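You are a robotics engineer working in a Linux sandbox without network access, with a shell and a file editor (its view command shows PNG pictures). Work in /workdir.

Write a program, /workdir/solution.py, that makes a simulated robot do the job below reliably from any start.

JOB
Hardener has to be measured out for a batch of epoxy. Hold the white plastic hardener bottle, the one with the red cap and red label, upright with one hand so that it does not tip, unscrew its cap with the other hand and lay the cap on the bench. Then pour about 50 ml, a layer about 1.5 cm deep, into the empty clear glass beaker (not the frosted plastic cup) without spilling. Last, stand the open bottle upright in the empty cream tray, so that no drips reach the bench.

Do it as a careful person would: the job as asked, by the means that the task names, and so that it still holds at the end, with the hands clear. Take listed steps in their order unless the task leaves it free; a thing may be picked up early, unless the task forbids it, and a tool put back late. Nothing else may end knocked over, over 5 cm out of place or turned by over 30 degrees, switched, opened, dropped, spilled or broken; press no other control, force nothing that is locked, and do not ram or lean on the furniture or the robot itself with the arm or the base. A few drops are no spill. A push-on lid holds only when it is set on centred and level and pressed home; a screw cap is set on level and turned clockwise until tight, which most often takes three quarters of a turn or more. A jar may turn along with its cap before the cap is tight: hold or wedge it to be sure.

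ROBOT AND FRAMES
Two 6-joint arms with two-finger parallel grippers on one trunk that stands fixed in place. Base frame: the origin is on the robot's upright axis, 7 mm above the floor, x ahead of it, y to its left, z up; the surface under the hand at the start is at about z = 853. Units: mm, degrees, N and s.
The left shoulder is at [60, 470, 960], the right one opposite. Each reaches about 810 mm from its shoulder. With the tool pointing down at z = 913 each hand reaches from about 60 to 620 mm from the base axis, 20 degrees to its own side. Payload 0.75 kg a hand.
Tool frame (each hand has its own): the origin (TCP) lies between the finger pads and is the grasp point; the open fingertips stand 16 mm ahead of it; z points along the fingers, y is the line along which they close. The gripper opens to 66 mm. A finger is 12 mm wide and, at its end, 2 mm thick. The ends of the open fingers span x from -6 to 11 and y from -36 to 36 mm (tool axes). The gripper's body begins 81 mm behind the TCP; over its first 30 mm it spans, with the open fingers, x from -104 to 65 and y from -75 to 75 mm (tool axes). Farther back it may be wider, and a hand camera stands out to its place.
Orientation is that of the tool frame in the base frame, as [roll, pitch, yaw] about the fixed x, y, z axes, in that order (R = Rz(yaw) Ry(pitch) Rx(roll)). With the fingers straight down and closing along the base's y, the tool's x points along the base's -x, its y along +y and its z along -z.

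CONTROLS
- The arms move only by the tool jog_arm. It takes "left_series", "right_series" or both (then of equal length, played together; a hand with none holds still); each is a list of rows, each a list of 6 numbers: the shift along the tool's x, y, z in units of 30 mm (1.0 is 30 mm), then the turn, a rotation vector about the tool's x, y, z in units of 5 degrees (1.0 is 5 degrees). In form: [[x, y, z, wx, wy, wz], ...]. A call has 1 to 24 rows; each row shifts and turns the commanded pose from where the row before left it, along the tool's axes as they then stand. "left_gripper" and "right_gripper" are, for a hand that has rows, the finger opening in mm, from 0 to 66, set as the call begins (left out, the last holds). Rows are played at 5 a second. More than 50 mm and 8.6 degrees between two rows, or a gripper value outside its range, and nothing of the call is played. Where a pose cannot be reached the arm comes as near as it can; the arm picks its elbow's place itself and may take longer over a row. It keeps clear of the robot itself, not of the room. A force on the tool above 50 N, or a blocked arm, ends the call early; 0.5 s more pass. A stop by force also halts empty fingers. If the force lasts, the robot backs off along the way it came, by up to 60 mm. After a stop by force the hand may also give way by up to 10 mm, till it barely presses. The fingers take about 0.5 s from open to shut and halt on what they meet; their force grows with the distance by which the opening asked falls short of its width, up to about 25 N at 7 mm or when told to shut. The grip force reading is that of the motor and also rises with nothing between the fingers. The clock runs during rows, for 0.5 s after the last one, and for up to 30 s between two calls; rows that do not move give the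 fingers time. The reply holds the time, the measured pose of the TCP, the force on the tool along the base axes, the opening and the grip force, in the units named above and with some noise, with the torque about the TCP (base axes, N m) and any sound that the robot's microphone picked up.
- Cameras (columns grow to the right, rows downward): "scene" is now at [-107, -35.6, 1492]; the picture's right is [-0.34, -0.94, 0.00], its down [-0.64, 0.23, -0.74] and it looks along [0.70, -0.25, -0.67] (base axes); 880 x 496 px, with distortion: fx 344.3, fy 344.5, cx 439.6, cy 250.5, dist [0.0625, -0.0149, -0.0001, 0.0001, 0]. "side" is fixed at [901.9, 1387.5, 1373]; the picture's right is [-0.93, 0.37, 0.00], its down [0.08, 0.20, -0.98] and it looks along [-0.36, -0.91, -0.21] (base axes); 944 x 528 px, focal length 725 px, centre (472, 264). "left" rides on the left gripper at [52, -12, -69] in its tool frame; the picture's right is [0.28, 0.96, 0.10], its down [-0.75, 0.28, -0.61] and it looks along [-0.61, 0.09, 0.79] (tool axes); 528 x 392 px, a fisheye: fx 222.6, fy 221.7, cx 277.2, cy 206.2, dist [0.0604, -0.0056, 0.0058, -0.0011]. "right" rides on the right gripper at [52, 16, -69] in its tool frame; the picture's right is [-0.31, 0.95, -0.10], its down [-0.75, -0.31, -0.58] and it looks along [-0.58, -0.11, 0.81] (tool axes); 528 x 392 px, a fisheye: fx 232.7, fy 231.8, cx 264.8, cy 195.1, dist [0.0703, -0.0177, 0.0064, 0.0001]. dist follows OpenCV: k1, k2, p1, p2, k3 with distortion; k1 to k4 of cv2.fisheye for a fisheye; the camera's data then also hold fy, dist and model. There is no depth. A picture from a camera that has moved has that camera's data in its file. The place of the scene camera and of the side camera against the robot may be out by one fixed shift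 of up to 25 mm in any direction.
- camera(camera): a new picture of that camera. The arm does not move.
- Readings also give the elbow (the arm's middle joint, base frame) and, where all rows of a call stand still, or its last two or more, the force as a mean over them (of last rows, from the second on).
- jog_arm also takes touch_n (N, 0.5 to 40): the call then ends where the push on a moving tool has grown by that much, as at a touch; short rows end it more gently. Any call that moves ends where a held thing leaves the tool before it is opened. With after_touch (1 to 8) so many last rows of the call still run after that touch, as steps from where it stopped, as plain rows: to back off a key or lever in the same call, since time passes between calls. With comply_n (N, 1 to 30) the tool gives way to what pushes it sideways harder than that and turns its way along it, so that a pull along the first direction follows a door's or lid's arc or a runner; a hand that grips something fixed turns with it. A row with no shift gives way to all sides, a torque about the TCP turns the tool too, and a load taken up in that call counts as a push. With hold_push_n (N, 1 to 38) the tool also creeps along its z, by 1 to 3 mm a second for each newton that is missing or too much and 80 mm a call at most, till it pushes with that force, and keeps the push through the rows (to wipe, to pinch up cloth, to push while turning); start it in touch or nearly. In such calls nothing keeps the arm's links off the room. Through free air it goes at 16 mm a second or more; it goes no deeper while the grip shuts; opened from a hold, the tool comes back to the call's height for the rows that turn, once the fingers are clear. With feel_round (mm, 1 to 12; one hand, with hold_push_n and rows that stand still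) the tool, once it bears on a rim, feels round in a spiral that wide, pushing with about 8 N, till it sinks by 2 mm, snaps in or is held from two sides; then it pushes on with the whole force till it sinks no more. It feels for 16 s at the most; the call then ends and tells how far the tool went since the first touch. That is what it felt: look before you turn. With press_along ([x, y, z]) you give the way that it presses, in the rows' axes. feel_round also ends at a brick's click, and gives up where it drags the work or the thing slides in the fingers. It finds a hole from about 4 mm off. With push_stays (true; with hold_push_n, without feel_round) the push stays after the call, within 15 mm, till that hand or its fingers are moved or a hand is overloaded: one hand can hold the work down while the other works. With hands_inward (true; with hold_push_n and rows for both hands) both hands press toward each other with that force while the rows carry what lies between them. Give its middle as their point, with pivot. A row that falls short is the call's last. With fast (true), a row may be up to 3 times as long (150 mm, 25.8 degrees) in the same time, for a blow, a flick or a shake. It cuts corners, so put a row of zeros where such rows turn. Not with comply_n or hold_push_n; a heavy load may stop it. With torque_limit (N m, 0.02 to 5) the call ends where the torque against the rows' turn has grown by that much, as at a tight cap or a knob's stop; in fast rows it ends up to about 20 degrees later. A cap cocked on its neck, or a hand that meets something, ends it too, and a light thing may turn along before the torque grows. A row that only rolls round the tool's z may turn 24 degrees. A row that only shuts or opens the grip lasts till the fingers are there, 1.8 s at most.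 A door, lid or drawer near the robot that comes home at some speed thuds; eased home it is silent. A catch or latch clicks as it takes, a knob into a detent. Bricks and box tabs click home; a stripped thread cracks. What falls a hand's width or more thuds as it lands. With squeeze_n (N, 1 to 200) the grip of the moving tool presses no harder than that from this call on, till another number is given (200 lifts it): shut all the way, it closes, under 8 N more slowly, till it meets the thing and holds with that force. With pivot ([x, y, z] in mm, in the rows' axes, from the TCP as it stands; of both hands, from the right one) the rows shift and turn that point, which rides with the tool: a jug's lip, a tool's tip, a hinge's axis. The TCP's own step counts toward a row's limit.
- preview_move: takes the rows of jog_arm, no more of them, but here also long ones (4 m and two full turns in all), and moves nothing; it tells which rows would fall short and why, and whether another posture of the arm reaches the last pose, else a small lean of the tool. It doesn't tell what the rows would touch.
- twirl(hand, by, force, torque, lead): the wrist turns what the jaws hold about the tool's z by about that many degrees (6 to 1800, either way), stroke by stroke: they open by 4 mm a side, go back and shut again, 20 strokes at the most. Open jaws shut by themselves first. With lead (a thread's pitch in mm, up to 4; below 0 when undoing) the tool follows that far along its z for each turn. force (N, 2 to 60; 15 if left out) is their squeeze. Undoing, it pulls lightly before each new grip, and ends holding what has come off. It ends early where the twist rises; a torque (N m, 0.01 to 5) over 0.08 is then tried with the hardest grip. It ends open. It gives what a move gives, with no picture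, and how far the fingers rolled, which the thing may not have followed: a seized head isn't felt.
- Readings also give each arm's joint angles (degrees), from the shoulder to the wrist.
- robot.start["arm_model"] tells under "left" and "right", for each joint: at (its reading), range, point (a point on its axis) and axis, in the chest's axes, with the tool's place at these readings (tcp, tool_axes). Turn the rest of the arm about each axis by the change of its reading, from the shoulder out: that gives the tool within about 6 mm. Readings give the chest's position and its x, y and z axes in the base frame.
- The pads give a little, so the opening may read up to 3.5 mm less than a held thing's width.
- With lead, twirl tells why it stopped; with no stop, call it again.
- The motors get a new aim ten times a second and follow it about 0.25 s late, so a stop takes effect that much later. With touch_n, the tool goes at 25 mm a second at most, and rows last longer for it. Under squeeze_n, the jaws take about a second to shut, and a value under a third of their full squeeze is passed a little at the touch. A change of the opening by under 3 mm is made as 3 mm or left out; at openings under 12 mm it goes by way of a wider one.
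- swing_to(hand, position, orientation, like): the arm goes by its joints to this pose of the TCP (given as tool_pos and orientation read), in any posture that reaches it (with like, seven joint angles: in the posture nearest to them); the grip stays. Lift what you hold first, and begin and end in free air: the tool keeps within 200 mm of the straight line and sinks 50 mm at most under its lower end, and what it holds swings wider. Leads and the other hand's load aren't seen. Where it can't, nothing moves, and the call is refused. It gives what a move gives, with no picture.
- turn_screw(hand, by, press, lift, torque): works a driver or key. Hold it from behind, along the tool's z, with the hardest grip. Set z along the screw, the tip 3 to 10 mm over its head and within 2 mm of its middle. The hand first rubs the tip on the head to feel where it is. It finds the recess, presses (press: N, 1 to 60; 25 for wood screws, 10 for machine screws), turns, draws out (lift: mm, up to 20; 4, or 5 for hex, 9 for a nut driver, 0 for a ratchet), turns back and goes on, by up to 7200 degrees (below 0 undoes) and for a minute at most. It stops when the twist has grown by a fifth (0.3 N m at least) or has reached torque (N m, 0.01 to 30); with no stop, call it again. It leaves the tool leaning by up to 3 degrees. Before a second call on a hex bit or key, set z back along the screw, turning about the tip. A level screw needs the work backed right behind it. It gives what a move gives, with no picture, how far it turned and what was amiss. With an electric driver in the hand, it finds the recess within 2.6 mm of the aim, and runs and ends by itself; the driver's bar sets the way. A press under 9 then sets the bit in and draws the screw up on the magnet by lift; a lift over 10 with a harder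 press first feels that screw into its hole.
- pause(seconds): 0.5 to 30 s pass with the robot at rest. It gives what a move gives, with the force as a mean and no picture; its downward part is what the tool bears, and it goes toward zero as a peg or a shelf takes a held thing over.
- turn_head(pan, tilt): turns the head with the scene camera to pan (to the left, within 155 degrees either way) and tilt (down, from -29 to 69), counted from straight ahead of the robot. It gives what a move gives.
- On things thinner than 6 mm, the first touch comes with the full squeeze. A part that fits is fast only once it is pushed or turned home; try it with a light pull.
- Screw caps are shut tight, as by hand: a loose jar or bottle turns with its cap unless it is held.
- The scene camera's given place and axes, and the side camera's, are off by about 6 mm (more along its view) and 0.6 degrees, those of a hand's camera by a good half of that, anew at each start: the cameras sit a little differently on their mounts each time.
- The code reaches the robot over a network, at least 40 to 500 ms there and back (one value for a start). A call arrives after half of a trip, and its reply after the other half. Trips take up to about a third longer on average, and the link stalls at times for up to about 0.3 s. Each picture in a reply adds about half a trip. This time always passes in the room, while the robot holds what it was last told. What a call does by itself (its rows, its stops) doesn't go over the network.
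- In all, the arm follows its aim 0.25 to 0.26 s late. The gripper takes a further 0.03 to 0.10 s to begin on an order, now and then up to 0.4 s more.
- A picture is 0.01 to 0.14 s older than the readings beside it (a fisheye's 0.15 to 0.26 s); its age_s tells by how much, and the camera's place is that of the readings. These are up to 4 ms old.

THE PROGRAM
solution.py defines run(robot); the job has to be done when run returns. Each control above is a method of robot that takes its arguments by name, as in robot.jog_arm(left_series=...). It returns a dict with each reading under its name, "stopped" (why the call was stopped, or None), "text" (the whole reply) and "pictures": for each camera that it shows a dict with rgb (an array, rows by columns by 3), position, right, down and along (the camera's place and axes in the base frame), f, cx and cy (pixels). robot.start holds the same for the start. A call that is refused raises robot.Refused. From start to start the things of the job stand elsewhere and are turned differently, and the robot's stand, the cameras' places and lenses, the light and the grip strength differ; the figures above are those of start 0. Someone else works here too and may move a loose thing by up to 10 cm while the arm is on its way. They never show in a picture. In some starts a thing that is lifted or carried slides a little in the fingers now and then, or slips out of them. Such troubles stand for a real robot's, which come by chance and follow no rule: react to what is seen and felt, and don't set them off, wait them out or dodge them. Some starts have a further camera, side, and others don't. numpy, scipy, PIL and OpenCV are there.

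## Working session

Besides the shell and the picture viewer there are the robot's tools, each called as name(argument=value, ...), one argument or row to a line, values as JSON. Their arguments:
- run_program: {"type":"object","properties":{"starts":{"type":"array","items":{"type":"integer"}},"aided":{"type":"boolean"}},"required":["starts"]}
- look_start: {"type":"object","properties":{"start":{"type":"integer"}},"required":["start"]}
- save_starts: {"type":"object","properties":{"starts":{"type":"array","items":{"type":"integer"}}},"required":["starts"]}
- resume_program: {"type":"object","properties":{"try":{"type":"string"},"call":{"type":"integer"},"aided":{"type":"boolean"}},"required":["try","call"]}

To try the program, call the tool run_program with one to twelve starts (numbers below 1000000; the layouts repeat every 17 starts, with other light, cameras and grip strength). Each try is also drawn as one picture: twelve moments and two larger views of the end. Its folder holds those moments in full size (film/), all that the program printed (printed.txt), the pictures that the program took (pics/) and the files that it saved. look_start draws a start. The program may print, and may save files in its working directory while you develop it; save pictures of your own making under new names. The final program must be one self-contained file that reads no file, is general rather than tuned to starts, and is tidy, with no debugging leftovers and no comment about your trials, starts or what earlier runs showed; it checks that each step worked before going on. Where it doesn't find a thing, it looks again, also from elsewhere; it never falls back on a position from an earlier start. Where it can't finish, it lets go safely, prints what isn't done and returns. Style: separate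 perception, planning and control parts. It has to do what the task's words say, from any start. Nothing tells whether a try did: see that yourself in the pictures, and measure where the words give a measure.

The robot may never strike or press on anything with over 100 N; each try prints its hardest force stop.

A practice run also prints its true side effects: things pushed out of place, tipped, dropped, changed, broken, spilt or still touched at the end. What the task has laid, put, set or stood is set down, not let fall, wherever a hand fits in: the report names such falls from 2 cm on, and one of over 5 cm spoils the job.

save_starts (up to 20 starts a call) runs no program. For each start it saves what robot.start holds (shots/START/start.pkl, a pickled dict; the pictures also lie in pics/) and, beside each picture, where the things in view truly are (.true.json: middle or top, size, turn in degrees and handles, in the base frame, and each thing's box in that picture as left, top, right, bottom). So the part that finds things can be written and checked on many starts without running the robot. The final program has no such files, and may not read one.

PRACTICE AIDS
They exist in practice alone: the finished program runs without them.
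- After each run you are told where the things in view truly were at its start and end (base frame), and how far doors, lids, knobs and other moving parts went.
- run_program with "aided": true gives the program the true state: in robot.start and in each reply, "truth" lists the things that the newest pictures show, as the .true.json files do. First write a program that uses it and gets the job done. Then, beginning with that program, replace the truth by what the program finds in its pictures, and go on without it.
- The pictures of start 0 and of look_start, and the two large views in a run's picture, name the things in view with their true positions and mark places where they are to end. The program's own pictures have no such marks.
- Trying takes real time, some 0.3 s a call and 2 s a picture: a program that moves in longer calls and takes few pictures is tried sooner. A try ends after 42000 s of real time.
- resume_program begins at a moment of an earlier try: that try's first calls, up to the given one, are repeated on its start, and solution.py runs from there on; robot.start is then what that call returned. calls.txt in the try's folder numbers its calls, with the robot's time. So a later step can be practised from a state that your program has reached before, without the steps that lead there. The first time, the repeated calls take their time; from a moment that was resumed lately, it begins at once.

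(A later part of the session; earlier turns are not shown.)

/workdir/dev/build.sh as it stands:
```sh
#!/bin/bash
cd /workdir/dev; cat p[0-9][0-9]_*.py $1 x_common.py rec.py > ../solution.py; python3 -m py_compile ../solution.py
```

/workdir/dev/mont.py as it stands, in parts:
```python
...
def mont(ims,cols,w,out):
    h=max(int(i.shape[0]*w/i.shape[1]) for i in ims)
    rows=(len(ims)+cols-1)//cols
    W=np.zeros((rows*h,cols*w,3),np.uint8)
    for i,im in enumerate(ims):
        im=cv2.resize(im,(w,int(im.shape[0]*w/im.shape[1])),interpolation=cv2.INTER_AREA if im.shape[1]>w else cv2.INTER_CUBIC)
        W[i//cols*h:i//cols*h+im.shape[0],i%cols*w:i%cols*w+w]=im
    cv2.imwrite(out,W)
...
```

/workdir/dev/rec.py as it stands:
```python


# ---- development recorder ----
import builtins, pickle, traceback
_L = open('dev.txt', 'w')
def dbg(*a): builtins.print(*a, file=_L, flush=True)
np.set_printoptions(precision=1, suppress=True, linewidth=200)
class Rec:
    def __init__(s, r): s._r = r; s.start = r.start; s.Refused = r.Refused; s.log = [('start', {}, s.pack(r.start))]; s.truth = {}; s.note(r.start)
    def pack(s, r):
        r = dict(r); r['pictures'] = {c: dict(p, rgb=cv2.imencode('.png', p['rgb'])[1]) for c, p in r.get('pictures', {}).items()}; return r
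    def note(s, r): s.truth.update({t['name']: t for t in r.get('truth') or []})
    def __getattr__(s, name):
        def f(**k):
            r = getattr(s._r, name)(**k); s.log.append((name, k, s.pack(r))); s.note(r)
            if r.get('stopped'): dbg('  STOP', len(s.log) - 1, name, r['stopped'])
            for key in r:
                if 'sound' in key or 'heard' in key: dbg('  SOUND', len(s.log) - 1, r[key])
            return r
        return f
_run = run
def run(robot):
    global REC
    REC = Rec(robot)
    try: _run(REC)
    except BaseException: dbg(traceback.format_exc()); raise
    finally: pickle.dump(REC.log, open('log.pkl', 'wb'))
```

View /workdir/runs/017_start65/film.png

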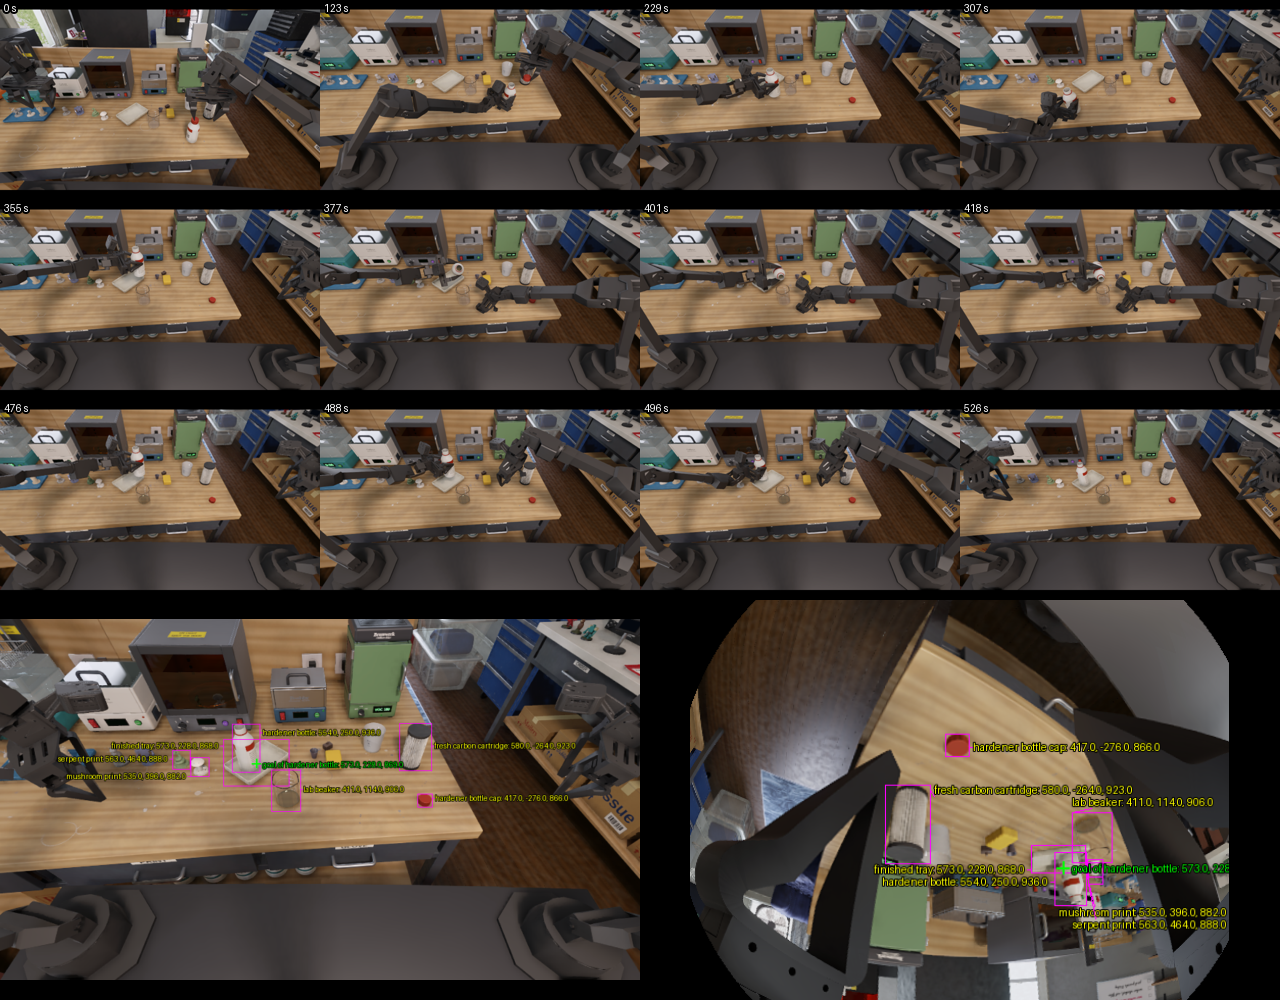

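```bash
cd /workdir/runs/017_start65; ls; grep turn_head calls.txt | tr '\n' ';'; ls pics | wc -l; cat pics/$(ls pics | grep scene.json | head -3 | tail -1); cat ../../dev/g8.py ../../dev/rp.py
```

```text
calls.txt
film
film.png
pics
printed.txt
solution.py
5 6.8 s turn_head;104 173.3 s turn_head;110 183.8 s turn_head;121 199.9 s turn_head;126 208.2 s turn_head;134 220.5 s turn_head;166 269.2 s turn_head;215 343.6 s turn_head;368
{"position": [-107.6, -0.2, 1481.9], "right": [-0.0016, -1.0, 0.0], "down": [-0.7435, 0.0012, -0.6687], "along": [0.6687, -0.0011, -0.7435], "f": 391.0, "cx": 451.3, "cy": 244.8, "fy": 392.6, "dist": [0.0669, -0.0169, -0.0001, -0.0019, 0], "model": "radial", "age_s": 0.021}from dv import *
import dv
dv.dbg=lambda *a:None
ims=[]
for d in sorted(glob.glob(f'/workdir/runs/{sys.argv[1]}/log.pkl')):
    run=d.split('/')[-2]
    if not glob.glob(f'/workdir/runs/{run}/gauge*.pkl'): continue
    V,D,I=gauge_seq(run); v=V[-1]
    c=v.project(D['beaker']+28*UP); S=4
    im=cv2.getRectSubPix(v.rgb,(100,100),(float(c[0]),float(c[1]))); im=cv2.resize(im,None,fx=S,fy=S,interpolation=cv2.INTER_CUBIC)
    up=v.project(D['beaker']+38*UP)-c; a=np.degrees(np.arctan2(up[0],-up[1]))
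    im=cv2.warpAffine(im,cv2.getRotationMatrix2D((200,200),a,1),(400,400),borderMode=cv2.BORDER_REFLECT)
    im=np.clip((im/np.median(im)-1)*170+125,0,255).astype(np.uint8)[...,::-1].copy()
    last=[l for l in open(f'/workdir/runs/{run}/dev.txt') if l.startswith('POURED')][-1].split()[1]
    cv2.putText(im,run[9:]+' '+last[:5],(4,18),0,0.6,(0,255,0),2); ims.append(im)
mont(ims,4,400,'/tmp/a.png')
"""Replay a run with the code it ran with; dump the job's state at each call of the named methods."""
import sys,pickle,os,types,cv2,glob,numpy as np
run=sys.argv[1]; d=glob.glob(f'/workdir/runs/{run}')[-1]
log=pickle.load(open(d+'/log.pkl','rb'))
src=open(d+'/solution.py' if os.path.exists(d+'/solution.py') else '/workdir/solution.py').read()
os.makedirs(d+'/replay',exist_ok=True); os.chdir(d+'/replay')
S=types.ModuleType('S'); sys.modules['S']=S; exec(compile(src,'S','exec'),S.__dict__)
def un(r): return dict(r,pictures={c:dict(p,rgb=cv2.imdecode(p['rgb'],1)) for c,p in r.get('pictures',{}).items()})
class R:
    start=un(log[0][2]); i=0
    class Refused(Exception): pass
    def __getattr__(s,n):
        def f(**k):
            s.i+=1; assert log[s.i][0]==n and k.get('camera')==log[s.i][1].get('camera'),(s.i,n,log[s.i][0]); return un(log[s.i][2])
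        return f
S.Rec.pack=lambda s,r:None
for m in sys.argv[2:]:
    def wrap(f,m=m):
        def g(self,*a,**k): print(run,m,S.checkpoint(self),flush=True); return f(self,*a,**k)
        return g
    setattr(S.Job,m,wrap(getattr(S.Job,m)))
S.run(R())
```

```bash
cd /workdir/runs/017_start65; ls pics | grep png | sed -n 30,100p | tr '\n' ' '; cat ../../dev/mont.py; sed -n 88,170p calls.txt | awk '{printf "%s:%s ", $1,$4}'
```

```text
093_right.png 094_scene.png 112_scene.png 113_scene.png 115_left.png 116_scene.png 118_left.png 119_scene.png 121_left.png 122_scene.png 124_scene.png 125_scene.png 127_left.png 128_scene.png 130_scene.png 132_left.png 133_scene.png 135_left.png 136_scene.png 138_left.png 139_scene.png 141_scene.png 143_left.png 144_scene.png 146_scene.png 148_left.png 149_scene.png 151_left.png 152_scene.png 154_scene.png 156_left.png 157_scene.png 159_left.png 160_scene.png 162_left.png 163_scene.png 165_left.png 166_scene.png 168_left.png 169_scene.png 189_scene.png 190_scene.png 192_left.png 194_scene.png 196_left.png 197_scene.png 199_left.png 200_scene.png 203_left.png 206_left.png 209_left.png 210_scene.png 212_left.png 213_scene.png 215_left.png 216_scene.png 218_left.png 219_scene.png 221_left.png 222_scene.png 224_left.png 225_scene.png 227_left.png 228_scene.png 230_scene.png 231_right.png 233_scene.png 238_scene.png 239_scene.png 241_left.png 242_scene.png import sys,glob,cv2,numpy as np
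# usage: mont.py cols width out files...
def mont(ims,cols,w,out):
    h=max(int(i.shape[0]*w/i.shape[1]) for i in ims)
    rows=(len(ims)+cols-1)//cols
    W=np.zeros((rows*h,cols*w,3),np.uint8)
    for i,im in enumerate(ims):
        im=cv2.resize(im,(w,int(im.shape[0]*w/im.shape[1])),interpolation=cv2.INTER_AREA if im.shape[1]>w else cv2.INTER_CUBIC)
        W[i//cols*h:i//cols*h+im.shape[0],i%cols*w:i%cols*w+w]=im
    cv2.imwrite(out,W)
if __name__=='__main__':
    ims=[]
    for f in sys.argv[4:]:
        im=cv2.imread(f); cv2.putText(im,f.split('/')[-1][:-4],(5,18),0,0.6,(0,255,0),2); ims.append(im)
    mont(ims,int(sys.argv[1]),int(sys.argv[2]),sys.argv[3])
88:jog_arm 89:jog_arm 90:jog_arm 91:jog_arm 92:swing_to 93:camera 94:camera 95:jog_arm 96:camera 97:camera 98:jog_arm 99:camera 100:camera 101:jog_arm 102:camera 103:camera 104:turn_head 105:camera 106:camera 107:jog_arm 108:camera 109:camera 110:turn_head 111:camera 112:jog_arm 113:camera 114:camera 115:jog_arm 116:camera 117:camera 118:jog_arm 119:camera 120:camera 121:turn_head 122:camera 123:jog_arm 124:camera 125:camera 126:turn_head 127:camera 128:jog_arm 129:camera 130:camera 131:jog_arm 132:camera 133:camera 134:turn_head 135:camera 136:jog_arm 137:camera 138:camera 139:jog_arm 140:camera 141:camera 142:jog_arm 143:camera 144:camera 145:jog_arm 146:camera 147:camera 148:jog_arm 149:camera 150:camera 151:jog_arm 152:jog_arm 153:jog_arm 154:jog_arm 155:jog_arm 156:jog_arm 157:jog_arm 158:jog_arm 159:jog_arm 160:jog_arm 161:jog_arm 162:jog_arm 163:jog_arm 164:jog_arm 165:swing_to 166:turn_head 167:camera 168:camera 169:swing_to 170:camera 
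```

```bash
cd /workdir/dev; cat > crop.py <<'E'
import sys,cv2
from mont import mont
# usage: crop.py run x0 y0 w h cols names...
run=sys.argv[1]; x,y,w,h,c=map(int,sys.argv[2:7]); ims=[]
for n in sys.argv[7:]:
    im=cv2.imread(f'/workdir/runs/{run}/pics/{n if "_" in n else n+"_scene"}.png')[y:y+h,x:x+w].copy(); cv2.putText(im,n,(3,12),0,0.45,(0,255,0),1); ims.append(im)
mont(ims,c,1500//c,'/tmp/a.png')
E
python3 crop.py 017_start65 230 70 300 200 3 119 122 125 128 136 139 144 152 169
```

```text
(no output)
```

View /tmp/a.png

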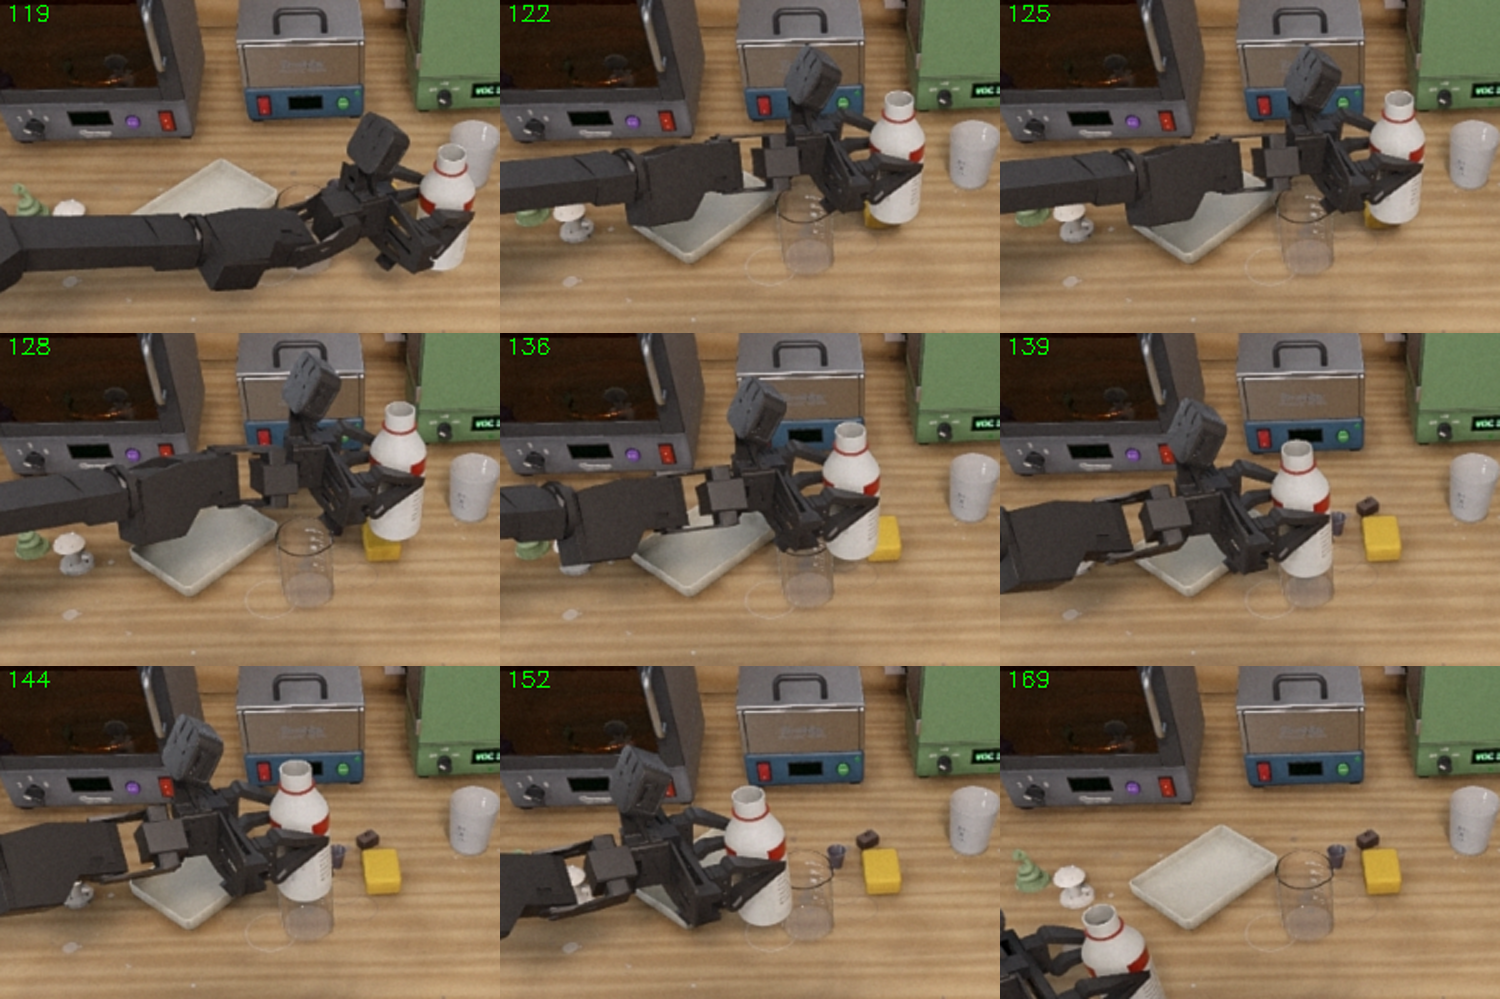

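```bash
cd /workdir/dev; cp ../solution.py old/final_017.py; ./build.sh
```

```text
(no output)
```

run_program(
  starts=[65,74,77,78,79,80,81,82,83,84,85,86],
  aided=true,
)

```text
start 65: the program ran to its end; ended at 349 s after 259 calls; force stops 0; side effects: none; picture: runs/018_start65/film.png
truly, at the start (base frame, mm): hardener bottle middle [395.0, -133.0, 932.0], turned 100.0 degrees; resin bench top [575.0, 445.0, 858.0], turned -85.0 degrees; lab beaker middle [490.0, 80.0, 906.0], turned 72.0 degrees; finished tray middle [573.0, 228.0, 868.0], turned 141.0 degrees; hardener bottle cap middle [395.0, -133.0, 1002.0], turned 100.0 degrees; mushroom print middle [535.0, 396.0, 882.0], turned -70.0 degrees; serpent print middle [563.0, 464.0, 888.0], turned -85.0 degrees; robot print middle [575.0, 565.0, 886.0], turned -55.0 degrees; owl print middle [568.0, 645.0, 889.0], turned -85.0 degrees; fresh carbon cartridge middle [580.0, -264.0, 923.0], turned -100.0 degrees; curing box door middle [722.0, 400.0, 1043.0], turned to 0.0 degrees (shut 0.0, open 110.0); sponge middle [581.0, -16.0, 873.0]
truly, at the end (base frame, mm): hardener bottle middle [552.0, 249.0, 936.0], turned 116.0 degrees; resin bench top [575.0, 445.0, 858.0], turned -85.0 degrees; lab beaker middle [490.0, 80.0, 906.0], turned 72.0 degrees; finished tray middle [573.0, 228.0, 868.0], turned 141.0 degrees; hardener bottle cap middle [396.0, -274.0, 866.0], turned -95.0 degrees; mushroom print middle [535.0, 396.0, 882.0], turned -70.0 degrees; serpent print middle [563.0, 464.0, 888.0], turned -85.0 degrees; fresh carbon cartridge middle [580.0, -264.0, 923.0], turned -100.0 degrees
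truly, parts that move: curing box door turns from 0 (shut) to 110 (open) degrees: 0 at the start, 0 to 0 on the way, 0 at the end; glove drawer slides from 0 (shut) to 330 (open) mm: 0 at the start, 0 to 0 on the way, 0 at the end; fume filter speed dial turns from 0 (shut) to 120 (open) degrees: 0 at the start, 0 to 0 on the way, 0 at the end; ultrasonic cleaner start key slides from 0 (shut) to 3 (open) mm: -0 at the start, -0 to -0 on the way, -0 at the end; fume filter door turns from 0 (shut) to 110 (open) degrees: 0 at the start, 0 to 0 on the way, 0 at the end; ultrasonic cleaner power switch turns from -12 (shut) to 12 (open) degrees: -12 at the start, -12 to -12 on the way, -12 at the end; ultrasonic cleaner lid turns from 0 (shut) to 100 (open) degrees: -0 at the start, -0 to -0 on the way, -0 at the end; curing box power switch turns from -12 (shut) to 12 (open) degrees: -12 at the start, -12 to -12 on the way, -12 at the end
Done. The hardener stands 14.2 mm deep.

start 74: the program ran to its end; ended at 377 s after 311 calls; force stops 0; side effects: none; picture: runs/018_start74/film.png
truly, at the start (base frame, mm): hardener bottle middle [501.0, -118.0, 931.0], turned 148.0 degrees; resin bench top [697.0, 419.0, 857.0], turned -97.0 degrees; lab beaker middle [488.0, 124.0, 905.0], turned 136.0 degrees; finished tray middle [671.0, 157.0, 867.0], turned 162.0 degrees; hardener bottle cap middle [501.0, -118.0, 1001.0], turned -160.0 degrees
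truly, at the end (base frame, mm): hardener bottle middle [702.0, 153.0, 935.0], turned 157.0 degrees; resin bench top [697.0, 419.0, 857.0], turned -97.0 degrees; lab beaker middle [532.0, 209.0, 905.0], turned 136.0 degrees; finished tray middle [671.0, 157.0, 867.0], turned 162.0 degrees; hardener bottle cap middle [401.0, -285.0, 865.0], turned 12.0 degrees; fresh carbon cartridge middle [626.0, -278.0, 922.0], turned -97.0 degrees
truly, parts that move: glove drawer slides from 0 (shut) to 330 (open) mm: 0 at the start, 0 to 0 on the way, 0 at the end; fume filter door turns from 0 (shut) to 110 (open) degrees: 0 at the start, 0 to 0 on the way, 0 at the end; fume filter speed dial turns from 0 (shut) to 120 (open) degrees: 0 at the start, 0 to 0 on the way, 0 at the end; ultrasonic cleaner start key slides from 0 (shut) to 3 (open) mm: -0 at the start, -0 to -0 on the way, -0 at the end; ultrasonic cleaner power switch turns from -12 (shut) to 12 (open) degrees: -12 at the start, -12 to -12 on the way, -12 at the end; ultrasonic cleaner lid turns from 0 (shut) to 100 (open) degrees: -0 at the start, -0 to -0 on the way, -0 at the end; curing box power switch turns from -12 (shut) to 12 (open) degrees: -12 at the start, -12 to -12 on the way, -12 at the end; curing box door turns from 0 (shut) to 110 (open) degrees: 0 at the start, 0 to 0 on the way, 0 at the end
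Setback: something on the bench has been moved
Done. The hardener stands 13.8 mm deep.

start 77: the program ran to its end; ended at 424 s after 325 calls; force stops 0; side effects: none; picture: runs/018_start77/film.png
truly, at the start (base frame, mm): hardener bottle middle [416.0, -67.0, 937.0], turned 111.0 degrees; resin bench top [602.0, 459.0, 863.0], turned -84.0 degrees; lab beaker middle [395.0, 35.0, 911.0], turned 13.0 degrees; finished tray middle [677.0, 244.0, 873.0], turned -89.0 degrees; hardener bottle cap middle [416.0, -67.0, 1007.0], turned 111.0 degrees; measuring cup middle [620.0, -77.0, 901.0], turned -57.0 degrees
truly, at the end (base frame, mm): hardener bottle middle [679.0, 247.0, 941.0], turned 163.0 degrees; resin bench top [602.0, 459.0, 863.0], turned -84.0 degrees; lab beaker middle [395.0, 35.0, 911.0], turned 13.0 degrees; finished tray middle [677.0, 244.0, 873.0], turned -89.0 degrees; hardener bottle cap middle [436.0, -285.0, 871.0], turned -93.0 degrees; serpent print middle [590.0, 478.0, 892.0], turned -84.0 degrees
truly, parts that move: glove drawer slides from 0 (shut) to 330 (open) mm: 0 at the start, 0 to 0 on the way, 0 at the end; fume filter door turns from 0 (shut) to 110 (open) degrees: 0 at the start, 0 to 0 on the way, 0 at the end; ultrasonic cleaner start key slides from 0 (shut) to 3 (open) mm: -0 at the start, -0 to -0 on the way, -0 at the end; ultrasonic cleaner power switch turns from -12 (shut) to 12 (open) degrees: -12 at the start, -12 to -12 on the way, -12 at the end; curing box power switch turns from -12 (shut) to 12 (open) degrees: -12 at the start, -12 to -12 on the way, -12 at the end; curing box door turns from 0 (shut) to 110 (open) degrees: 0 at the start, 0 to 0 on the way, 0 at the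 end; curing box start key slides from 0 (shut) to 3 (open) mm: -0 at the start, -0 to -0 on the way, -0 at the end; ultrasonic cleaner lid turns from 0 (shut) to 100 (open) degrees: -0 at the start, -0 to -0 on the way, -0 at the end
Setback: the left hand was stopped: stopped in row 6 (left hand): the held thing left the tool; the commanded pose is now the measured one
Done. The hardener stands 14.0 mm deep.

start 78: the program ran to its end; ended at 399 s after 297 calls; force stops 0; side effects: none; picture: runs/018_start78/film.png
truly, at the start (base frame, mm): hardener bottle middle [503.0, -299.0, 937.0], turned 107.0 degrees; resin bench top [582.0, 358.0, 863.0], turned -87.0 degrees; lab beaker middle [484.0, -59.0, 910.0], turned 51.0 degrees; finished tray middle [457.0, 135.0, 873.0], turned -89.0 degrees; hardener bottle cap middle [503.0, -299.0, 1006.0], turned 107.0 degrees; robot print middle [585.0, 478.0, 891.0], turned -57.0 degrees; serpent print middle [571.0, 377.0, 892.0], turned -87.0 degrees; owl print middle [580.0, 558.0, 893.0], turned -87.0 degrees; sponge middle [573.0, -104.0, 877.0]; tower print middle [568.0, 689.0, 895.0], turned -7.0 degrees; measuring cup middle [649.0, -232.0, 900.0], turned -96.0 degrees
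truly, at the end (base frame, mm): hardener bottle middle [457.0, 135.0, 941.0], turned -179.0 degrees; resin bench top [582.0, 358.0, 863.0], turned -87.0 degrees; lab beaker middle [484.0, -59.0, 910.0], turned 51.0 degrees; finished tray middle [457.0, 135.0, 873.0], turned -89.0 degrees; hardener bottle cap middle [387.0, -321.0, 871.0], turned -64.0 degrees; serpent print middle [571.0, 377.0, 892.0], turned -87.0 degrees; robot print middle [585.0, 478.0, 891.0], turned -57.0 degrees; fresh carbon cartridge middle [628.0, -396.0, 928.0], turned -85.0 degrees; print drawer middle [433.0, 394.0, 727.0], slid to 0.0 (shut 0.0, open 330.0); owl print middle [580.0, 558.0, 893.0], turned -87.0 degrees
truly, parts that move: print drawer slides from 0 (shut) to 330 (open) mm: 0 at the start, 0 to 0 on the way, 0 at the end; fume filter door turns from 0 (shut) to 110 (open) degrees: 0 at the start, 0 to 0 on the way, 0 at the end; glove drawer slides from 0 (shut) to 330 (open) mm: 0 at the start, 0 to 0 on the way, 0 at the end; fume filter speed dial turns from 0 (shut) to 120 (open) degrees: 0 at the start, 0 to 0 on the way, 0 at the end; ultrasonic cleaner start key slides from 0 (shut) to 3 (open) mm: -0 at the start, -0 to -0 on the way, -0 at the end; ultrasonic cleaner power switch turns from -12 (shut) to 12 (open) degrees: -12 at the start, -12 to -12 on the way, -12 at the end; curing box power switch turns from -12 (shut) to 12 (open) degrees: -12 at the start, -12 to -12 on the way, -12 at the end; ultrasonic cleaner lid turns from 0 (shut) to 100 (open) degrees: -0 at the start, -0 to -0 on the way, -0 at the end
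Done. The hardener stands 14.0 mm deep.

start 79: the program ran to its end; ended at 284 s after 275 calls; force stops 0; side effects: none; picture: runs/018_start79/film.png
truly, at the start (base frame, mm): hardener bottle middle [403.0, -152.0, 940.0], turned -148.0 degrees; resin bench top [599.0, 359.0, 866.0], turned -83.0 degrees; lab beaker middle [437.0, 168.0, 913.0], turned 97.0 degrees; finished tray middle [654.0, 136.0, 876.0], turned -11.0 degrees; hardener bottle cap middle [403.0, -152.0, 1009.0], turned -148.0 degrees; robot print middle [595.0, 480.0, 893.0], turned -53.0 degrees; mushroom print middle [569.0, 340.0, 889.0], turned -74.0 degrees; owl print middle [586.0, 559.0, 896.0], turned -83.0 degrees; tower print middle [565.0, 690.0, 898.0], turned -3.0 degrees; serpent print middle [648.0, 408.0, 895.0], turned -25.0 degrees
truly, at the end (base frame, mm): hardener bottle middle [655.0, 139.0, 944.0], turned -125.0 degrees; resin bench top [599.0, 359.0, 866.0], turned -83.0 degrees; lab beaker middle [437.0, 168.0, 913.0], turned 97.0 degrees; finished tray middle [654.0, 136.0, 876.0], turned -11.0 degrees; hardener bottle cap middle [403.0, -291.0, 874.0], turned 13.0 degrees; mushroom print middle [569.0, 340.0, 889.0], turned -74.0 degrees; robot print middle [595.0, 480.0, 893.0], turned -53.0 degrees; owl print middle [586.0, 559.0, 896.0], turned -83.0 degrees; print drawer middle [449.0, 387.0, 730.0], slid to 0.0 (shut 0.0, open 330.0)
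truly, parts that move: print drawer slides from 0 (shut) to 330 (open) mm: 0 at the start, 0 to 0 on the way, 0 at the end; glove drawer slides from 0 (shut) to 330 (open) mm: 0 at the start, 0 to 0 on the way, 0 at the end; ultrasonic cleaner start key slides from 0 (shut) to 3 (open) mm: -0 at the start, -0 to -0 on the way, -0 at the end; ultrasonic cleaner power switch turns from -12 (shut) to 12 (open) degrees: -12 at the start, -12 to -12 on the way, -12 at the end; curing box power switch turns from -12 (shut) to 12 (open) degrees: -12 at the start, -12 to -12 on the way, -12 at the end; curing box start key slides from 0 (shut) to 3 (open) mm: -0 at the start, -0 to -0 on the way, -0 at the end; curing box door turns from 0 (shut) to 110 (open) degrees: 0 at the start, 0 to 0 on the way, 0 at the end; ultrasonic cleaner lid turns from 0 (shut) to 100 (open) degrees: -0 at the start, -0 to -0 on the way, -0 at the end
Done. The hardener stands 15.2 mm deep.

start 80: the program ran to its end; ended at 400 s after 298 calls; force stops 0; side effects: none; picture: runs/018_start80/film.png
truly, at the start (base frame, mm): hardener bottle middle [455.0, -71.0, 925.0], turned 87.0 degrees; resin bench top [590.0, 327.0, 851.0], turned -84.0 degrees; lab beaker middle [429.0, 24.0, 898.0], turned -105.0 degrees; finished tray middle [654.0, 129.0, 861.0], turned 101.0 degrees; hardener bottle cap middle [455.0, -71.0, 994.0], turned 87.0 degrees; mushroom print middle [551.0, 274.0, 875.0], turned -2.0 degrees; sponge middle [606.0, -134.0, 865.0]
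truly, at the end (base frame, mm): hardener bottle middle [658.0, 133.0, 929.0], turned 143.0 degrees; resin bench top [590.0, 327.0, 851.0], turned -84.0 degrees; lab beaker middle [429.0, 24.0, 898.0], turned -105.0 degrees; finished tray middle [654.0, 129.0, 861.0], turned 101.0 degrees; hardener bottle cap middle [394.0, -288.0, 859.0], turned -114.0 degrees; mushroom print middle [551.0, 274.0, 875.0], turned -2.0 degrees; serpent print middle [578.0, 346.0, 880.0], turned -84.0 degrees; robot print middle [587.0, 447.0, 879.0], turned -54.0 degrees; owl print middle [578.0, 527.0, 881.0], turned -84.0 degrees
truly, parts that move: glove drawer slides from 0 (shut) to 330 (open) mm: 0 at the start, 0 to 0 on the way, 0 at the end; ultrasonic cleaner start key slides from 0 (shut) to 3 (open) mm: -0 at the start, -0 to -0 on the way, -0 at the end; ultrasonic cleaner power switch turns from -12 (shut) to 12 (open) degrees: -12 at the start, -12 to -12 on the way, -12 at the end; curing box power switch turns from -12 (shut) to 12 (open) degrees: -12 at the start, -12 to -12 on the way, -12 at the end; curing box door turns from 0 (shut) to 110 (open) degrees: 0 at the start, 0 to 0 on the way, 0 at the end; ultrasonic cleaner lid turns from 0 (shut) to 100 (open) degrees: -0 at the start, -0 to -0 on the way, -0 at the end; curing box start key slides from 0 (shut) to 3 (open) mm: -0 at the start, -0 to -0 on the way, -0 at the end; curing box timer dial turns from 0 (shut) to 120 (open) degrees: 0 at the start, 0 to 0 on the way, 0 at the end
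Done. The hardener stands 13.8 mm deep.

start 81: the program ran to its end; ended at 309 s after 272 calls; force stops 0; side effects: none; picture: runs/018_start81/film.png
truly, at the start (base frame, mm): hardener bottle middle [327.0, -195.0, 941.0], turned -163.0 degrees; resin bench top [552.0, 343.0, 867.0], turned -91.0 degrees; lab beaker middle [390.0, 119.0, 914.0], turned -159.0 degrees; finished tray middle [538.0, 64.0, 877.0], turned -174.0 degrees; hardener bottle cap middle [327.0, -195.0, 1011.0], turned -146.0 degrees; serpent print middle [501.0, 384.0, 896.0], turned -75.0 degrees; measuring cup middle [541.0, -217.0, 905.0], turned -91.0 degrees; sponge middle [508.0, -116.0, 881.0]; robot print middle [564.0, 462.0, 895.0], turned -61.0 degrees; fresh carbon cartridge middle [548.0, -357.0, 932.0], turned -91.0 degrees; owl print middle [566.0, 543.0, 897.0], turned -91.0 degrees; mushroom print middle [506.0, 261.0, 891.0], turned -59.0 degrees; tower print middle [564.0, 675.0, 900.0], turned -11.0 degrees; brass nozzle block middle [600.0, -104.0, 881.0], turned -56.0 degrees; airbrush cup middle [574.0, -28.0, 881.0], turned -91.0 degrees; curing box door middle [693.0, 282.0, 1051.0], turned to 0.0 degrees (shut 0.0, open 110.0)
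truly, at the end (base frame, mm): hardener bottle middle [538.0, 66.0, 945.0], turned -173.0 degrees; resin bench top [552.0, 343.0, 867.0], turned -91.0 degrees; lab beaker middle [390.0, 119.0, 914.0], turned -159.0 degrees; finished tray middle [538.0, 64.0, 877.0], turned -174.0 degrees; hardener bottle cap middle [306.0, -359.0, 875.0], turned 10.0 degrees; serpent print middle [501.0, 384.0, 896.0], turned -75.0 degrees; fresh carbon cartridge middle [548.0, -357.0, 932.0], turned -91.0 degrees; mushroom print middle [506.0, 261.0, 891.0], turned -59.0 degrees; robot print middle [564.0, 462.0, 895.0], turned -61.0 degrees; measuring cup middle [541.0, -217.0, 905.0], turned -91.0 degrees; owl print middle [566.0, 543.0, 897.0], turned -91.0 degrees; print drawer middle [406.0, 391.0, 731.0], slid to 0.0 (shut 0.0, open 330.0); sponge middle [508.0, -116.0, 881.0]
truly, parts that move: curing box door turns from 0 (shut) to 110 (open) degrees: 0 at the start, 0 to 0 on the way, 0 at the end; print drawer slides from 0 (shut) to 330 (open) mm: 0 at the start, 0 to 0 on the way, 0 at the end; glove drawer slides from 0 (shut) to 330 (open) mm: 0 at the start, 0 to 0 on the way, 0 at the end; ultrasonic cleaner start key slides from 0 (shut) to 3 (open) mm: -0 at the start, -0 to -0 on the way, -0 at the end; fume filter speed dial turns from 0 (shut) to 120 (open) degrees: 0 at the start, 0 to 0 on the way, 0 at the end; fume filter door turns from 0 (shut) to 110 (open) degrees: 0 at the start, 0 to 0 on the way, 0 at the end; ultrasonic cleaner power switch turns from -12 (shut) to 12 (open) degrees: -12 at the start, -12 to -12 on the way, -12 at the end; curing box power switch turns from -12 (shut) to 12 (open) degrees: -12 at the start, -12 to -12 on the way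, -12 at the end
Done. The hardener stands 14.5 mm deep.

start 82: the program ran to its end; ended at 280 s after 261 calls; force stops 0; side effects: none; picture: runs/018_start82/film.png
truly, at the start (base frame, mm): hardener bottle middle [395.0, -133.0, 932.0], turned 100.0 degrees; resin bench top [575.0, 445.0, 858.0], turned -85.0 degrees; lab beaker middle [490.0, 80.0, 906.0], turned 72.0 degrees; finished tray middle [573.0, 228.0, 868.0], turned 141.0 degrees; hardener bottle cap middle [395.0, -133.0, 1002.0], turned 100.0 degrees; fresh carbon cartridge middle [580.0, -264.0, 923.0], turned -100.0 degrees; sponge middle [581.0, -16.0, 873.0]
truly, at the end (base frame, mm): hardener bottle middle [550.0, 249.0, 936.0], turned 118.0 degrees; resin bench top [575.0, 445.0, 858.0], turned -85.0 degrees; lab beaker middle [490.0, 80.0, 906.0], turned 72.0 degrees; finished tray middle [574.0, 228.0, 868.0], turned 141.0 degrees; hardener bottle cap middle [418.0, -274.0, 866.0], turned -109.0 degrees; mushroom print middle [535.0, 396.0, 882.0], turned -70.0 degrees; fresh carbon cartridge middle [580.0, -264.0, 923.0], turned -100.0 degrees; serpent print middle [563.0, 464.0, 888.0], turned -85.0 degrees
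truly, parts that move: glove drawer slides from 0 (shut) to 330 (open) mm: 0 at the start, 0 to 0 on the way, 0 at the end; fume filter speed dial turns from 0 (shut) to 120 (open) degrees: 0 at the start, 0 to 0 on the way, 0 at the end; fume filter door turns from 0 (shut) to 110 (open) degrees: 0 at the start, 0 to 0 on the way, 0 at the end; ultrasonic cleaner start key slides from 0 (shut) to 3 (open) mm: -0 at the start, -0 to -0 on the way, -0 at the end; ultrasonic cleaner power switch turns from -12 (shut) to 12 (open) degrees: -12 at the start, -12 to -12 on the way, -12 at the end; ultrasonic cleaner lid turns from 0 (shut) to 100 (open) degrees: -0 at the start, -0 to -0 on the way, -0 at the end; curing box power switch turns from -12 (shut) to 12 (open) degrees: -12 at the start, -12 to -12 on the way, -12 at the end; curing box door turns from 0 (shut) to 110 (open) degrees: 0 at the start, 0 to 0 on the way, 0 at the end
Done. The hardener stands 13.8 mm deep.

start 83: the program ran to its end; ended at 371 s after 347 calls; force stops 0; side effects: none; picture: runs/018_start83/film.png
truly, at the start (base frame, mm): hardener bottle middle [418.0, -82.0, 928.0], turned -156.0 degrees; resin bench top [601.0, 325.0, 854.0], turned -95.0 degrees; lab beaker middle [355.0, 156.0, 901.0], turned 2.0 degrees; finished tray middle [619.0, 106.0, 864.0], turned -52.0 degrees; hardener bottle cap middle [418.0, -82.0, 997.0], turned -156.0 degrees; sponge middle [526.0, -130.0, 868.0]; airbrush cup middle [563.0, -28.0, 868.0], turned -136.0 degrees; measuring cup middle [552.0, -233.0, 891.0], turned -95.0 degrees; brass nozzle block middle [566.0, -84.0, 868.0], turned -77.0 degrees; mushroom print middle [520.0, 277.0, 878.0], turned -51.0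 degrees
truly, at the end (base frame, mm): hardener bottle middle [601.0, 130.0, 932.0], turned -146.0 degrees; resin bench top [601.0, 325.0, 854.0], turned -95.0 degrees; lab beaker middle [375.0, 71.0, 901.0], turned 1.0 degrees; finished tray middle [619.0, 106.0, 864.0], turned -52.0 degrees; hardener bottle cap middle [402.0, -261.0, 862.0], turned 2.0 degrees; fresh carbon cartridge middle [550.0, -373.0, 919.0], turned -95.0 degrees; mushroom print middle [520.0, 277.0, 878.0], turned -51.0 degrees; measuring cup middle [552.0, -233.0, 891.0], turned -95.0 degrees; robot print middle [621.0, 444.0, 882.0], turned -65.0 degrees
truly, parts that move: glove drawer slides from 0 (shut) to 330 (open) mm: 0 at the start, 0 to 0 on the way, 0 at the end; fume filter door turns from 0 (shut) to 110 (open) degrees: 0 at the start, 0 to 0 on the way, 0 at the end; ultrasonic cleaner start key slides from 0 (shut) to 3 (open) mm: -0 at the start, -0 to -0 on the way, -0 at the end; fume filter speed dial turns from 0 (shut) to 120 (open) degrees: 0 at the start, 0 to 0 on the way, 0 at the end; ultrasonic cleaner power switch turns from -12 (shut) to 12 (open) degrees: -12 at the start, -12 to -12 on the way, -12 at the end; curing box power switch turns from -12 (shut) to 12 (open) degrees: -12 at the start, -12 to -12 on the way, -12 at the end; curing box start key slides from 0 (shut) to 3 (open) mm: -0 at the start, -0 to -0 on the way, -0 at the end; curing box door turns from 0 (shut) to 110 (open) degrees: 0 at the start, 0 to 0 on the way, 0 at the end
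Setback: the beaker is not to be seen
Done. The hardener stands 14.0 mm deep.

start 84: the program ran to its end; ended at 269 s after 258 calls; force stops 0; side effects: none; picture: runs/018_start84/film.png
truly, at the start (base frame, mm): hardener bottle middle [353.0, -129.0, 926.0], turned -89.0 degrees; resin bench top [564.0, 378.0, 852.0], turned -91.0 degrees; lab beaker middle [300.0, 208.0, 899.0], turned -35.0 degrees; finished tray middle [587.0, 156.0, 862.0], turned -62.0 degrees; hardener bottle cap middle [353.0, -129.0, 996.0], turned -8.0 degrees; sponge middle [523.0, -82.0, 866.0]; measuring cup middle [556.0, -182.0, 889.0], turned -91.0 degrees; airbrush cup middle [550.0, -12.0, 866.0], turned -130.0 degrees; brass nozzle block middle [588.0, -53.0, 866.0], turned -91.0 degrees; fresh carbon cartridge middle [565.0, -322.0, 917.0], turned -91.0 degrees
truly, at the end (base frame, mm): hardener bottle middle [591.0, 165.0, 930.0], turned -14.0 degrees; resin bench top [564.0, 378.0, 852.0], turned -91.0 degrees; lab beaker middle [300.0, 208.0, 899.0], turned -35.0 degrees; finished tray middle [588.0, 157.0, 862.0], turned -62.0 degrees; hardener bottle cap middle [370.0, -269.0, 860.0], turned 153.0 degrees; serpent print middle [508.0, 396.0, 881.0], turned -126.0 degrees; fresh carbon cartridge middle [565.0, -322.0, 917.0], turned -91.0 degrees; robot print middle [576.0, 497.0, 879.0], turned -61.0 degrees; mushroom print middle [589.0, 327.0, 875.0], turned 12.0 degrees; print drawer middle [418.0, 425.0, 716.0], slid to 0.0 (shut 0.0, open 330.0); measuring cup middle [556.0, -182.0, 889.0], turned -91.0 degrees
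truly, parts that move: print drawer slides from 0 (shut) to 330 (open) mm: 0 at the start, 0 to 0 on the way, 0 at the end; glove drawer slides from 0 (shut) to 330 (open) mm: 0 at the start, 0 to 0 on the way, 0 at the end; ultrasonic cleaner start key slides from 0 (shut) to 3 (open) mm: -0 at the start, -0 to -0 on the way, -0 at the end; fume filter speed dial turns from 0 (shut) to 120 (open) degrees: 0 at the start, 0 to 0 on the way, 0 at the end; fume filter door turns from 0 (shut) to 110 (open) degrees: 0 at the start, 0 to 0 on the way, 0 at the end; ultrasonic cleaner power switch turns from -12 (shut) to 12 (open) degrees: -12 at the start, -12 to -12 on the way, -12 at the end; curing box power switch turns from -12 (shut) to 12 (open) degrees: -12 at the start, -12 to -12 on the way, -12 at the end; curing box door turns from 0 (shut) to 110 (open) degrees: 0 at the start, 0 to 0 on the way, 0 at the end
Done. The hardener stands 13.8 mm deep.

start 85: the program ran to its end; ended at 360 s after 262 calls; force stops 0; side effects: none; picture: runs/018_start85/film.png
truly, at the start (base frame, mm): hardener bottle middle [365.0, -132.0, 927.0], turned 24.0 degrees; resin bench top [524.0, 284.0, 853.0], turned -90.0 degrees; lab beaker middle [365.0, 122.0, 900.0], turned -163.0 degrees; finished tray middle [544.0, 81.0, 863.0], turned 58.0 degrees; hardener bottle cap middle [365.0, -132.0, 996.0], turned 24.0 degrees; sponge middle [489.0, -176.0, 867.0]; measuring cup middle [524.0, -276.0, 890.0], turned -90.0 degrees; owl print middle [534.0, 484.0, 883.0], turned -90.0 degrees; robot print middle [534.0, 404.0, 880.0], turned -60.0 degrees; serpent print middle [466.0, 294.0, 882.0], turned -51.0 degrees; tower print middle [529.0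, 616.0, 885.0], turned -10.0 degrees; brass nozzle block middle [554.0, -146.0, 867.0], turned -90.0 degrees; fresh carbon cartridge middle [534.0, -416.0, 918.0], turned -90.0 degrees; airbrush cup middle [587.0, -87.0, 867.0], turned -91.0 degrees; wolf print middle [529.0, 685.0, 878.0], turned -50.0 degrees; mushroom print middle [479.0, 203.0, 876.0], turned -1.0 degrees
truly, at the end (base frame, mm): hardener bottle middle [547.0, 83.0, 931.0], turned 41.0 degrees; resin bench top [524.0, 284.0, 853.0], turned -90.0 degrees; lab beaker middle [365.0, 122.0, 900.0], turned -163.0 degrees; finished tray middle [544.0, 81.0, 863.0], turned 58.0 degrees; hardener bottle cap middle [385.0, -273.0, 861.0], turned -176.0 degrees; serpent print middle [466.0, 294.0, 882.0], turned -51.0 degrees; fresh carbon cartridge middle [534.0, -416.0, 918.0], turned -90.0 degrees; robot print middle [534.0, 404.0, 880.0], turned -60.0 degrees; owl print middle [534.0, 484.0, 883.0], turned -90.0 degrees; measuring cup middle [524.0, -276.0, 890.0], turned -90.0 degrees; mushroom print middle [479.0, 203.0, 876.0], turned -1.0 degrees; sponge middle [489.0, -176.0, 867.0]; tower print middle [529.0, 616.0, 885.0], turned -10.0 degrees; print drawer middle [378.0, 329.0, 717.0], slid to 0.0 (shut 0.0, open 330.0)
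truly, parts that move: print drawer slides from 0 (shut) to 330 (open) mm: 0 at the start, 0 to 0 on the way, 0 at the end; glove drawer slides from 0 (shut) to 330 (open) mm: 0 at the start, 0 to 0 on the way, 0 at the end; ultrasonic cleaner power switch turns from -12 (shut) to 12 (open) degrees: -12 at the start, -12 to -12 on the way, -12 at the end; ultrasonic cleaner start key slides from 0 (shut) to 3 (open) mm: -0 at the start, -0 to -0 on the way, -0 at the end; curing box power switch turns from -12 (shut) to 12 (open) degrees: -12 at the start, -12 to -12 on the way, -12 at the end; fume filter speed dial turns from 0 (shut) to 120 (open) degrees: 0 at the start, 0 to 0 on the way, 0 at the end; fume filter door turns from 0 (shut) to 110 (open) degrees: 0 at the start, 0 to 0 on the way, 0 at the end; ultrasonic cleaner lid turns from 0 (shut) to 100 (open) degrees: -0 at the start, -0 to -0 on the way, -0 at the end
Done. The hardener stands 14.8 mm deep.

start 86: the program ran to its end; ended at 297 s after 283 calls; force stops 0; side effects: none; picture: runs/018_start86/film.png
truly, at the start (base frame, mm): hardener bottle middle [438.0, -144.0, 930.0], turned -87.0 degrees; resin bench top [562.0, 442.0, 856.0], turned -91.0 degrees; lab beaker middle [392.0, 157.0, 904.0], turned 54.0 degrees; finished tray middle [590.0, 205.0, 866.0], turned -114.0 degrees; hardener bottle cap middle [438.0, -144.0, 1000.0], turned -87.0 degrees; measuring cup middle [534.0, -138.0, 894.0], turned -147.0 degrees; sponge middle [522.0, -18.0, 871.0]; fresh carbon cartridge middle [564.0, -258.0, 921.0], turned -91.0 degrees
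truly, at the end (base frame, mm): hardener bottle middle [594.0, 208.0, 934.0], turned -64.0 degrees; resin bench top [562.0, 442.0, 856.0], turned -91.0 degrees; lab beaker middle [392.0, 157.0, 904.0], turned 54.0 degrees; finished tray middle [591.0, 204.0, 866.0], turned -114.0 degrees; hardener bottle cap middle [438.0, -283.0, 864.0], turned 79.0 degrees; mushroom print middle [519.0, 369.0, 880.0], turned -44.0 degrees; fresh carbon cartridge middle [564.0, -258.0, 921.0], turned -91.0 degrees; serpent print middle [552.0, 462.0, 886.0], turned -91.0 degrees; robot print middle [573.0, 561.0, 884.0], turned -61.0 degrees; print drawer middle [416.0, 488.0, 721.0], slid to 0.0 (shut 0.0, open 330.0); measuring cup middle [534.0, -138.0, 894.0], turned -147.0 degrees
truly, parts that move: glove drawer slides from 0 (shut) to 330 (open) mm: 0 at the start, 0 to 0 on the way, 0 at the end; fume filter door turns from 0 (shut) to 110 (open) degrees: 0 at the start, 0 to 0 on the way, 0 at the end; fume filter speed dial turns from 0 (shut) to 120 (open) degrees: 0 at the start, 0 to 0 on the way, 0 at the end; ultrasonic cleaner start key slides from 0 (shut) to 3 (open) mm: -0 at the start, -0 to -0 on the way, -0 at the end; ultrasonic cleaner power switch turns from -12 (shut) to 12 (open) degrees: -12 at the start, -12 to -12 on the way, -12 at the end; ultrasonic cleaner lid turns from 0 (shut) to 100 (open) degrees: -0 at the start, -0 to -0 on the way, -0 at the end; curing box power switch turns from -12 (shut) to 12 (open) degrees: -12 at the start, -12 to -12 on the way, -12 at the end; curing box door turns from 0 (shut) to 110 (open) degrees: 0 at the start, 0 to 0 on the way, 0 at the end
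Done. The hardener stands 14.8 mm deep.
```

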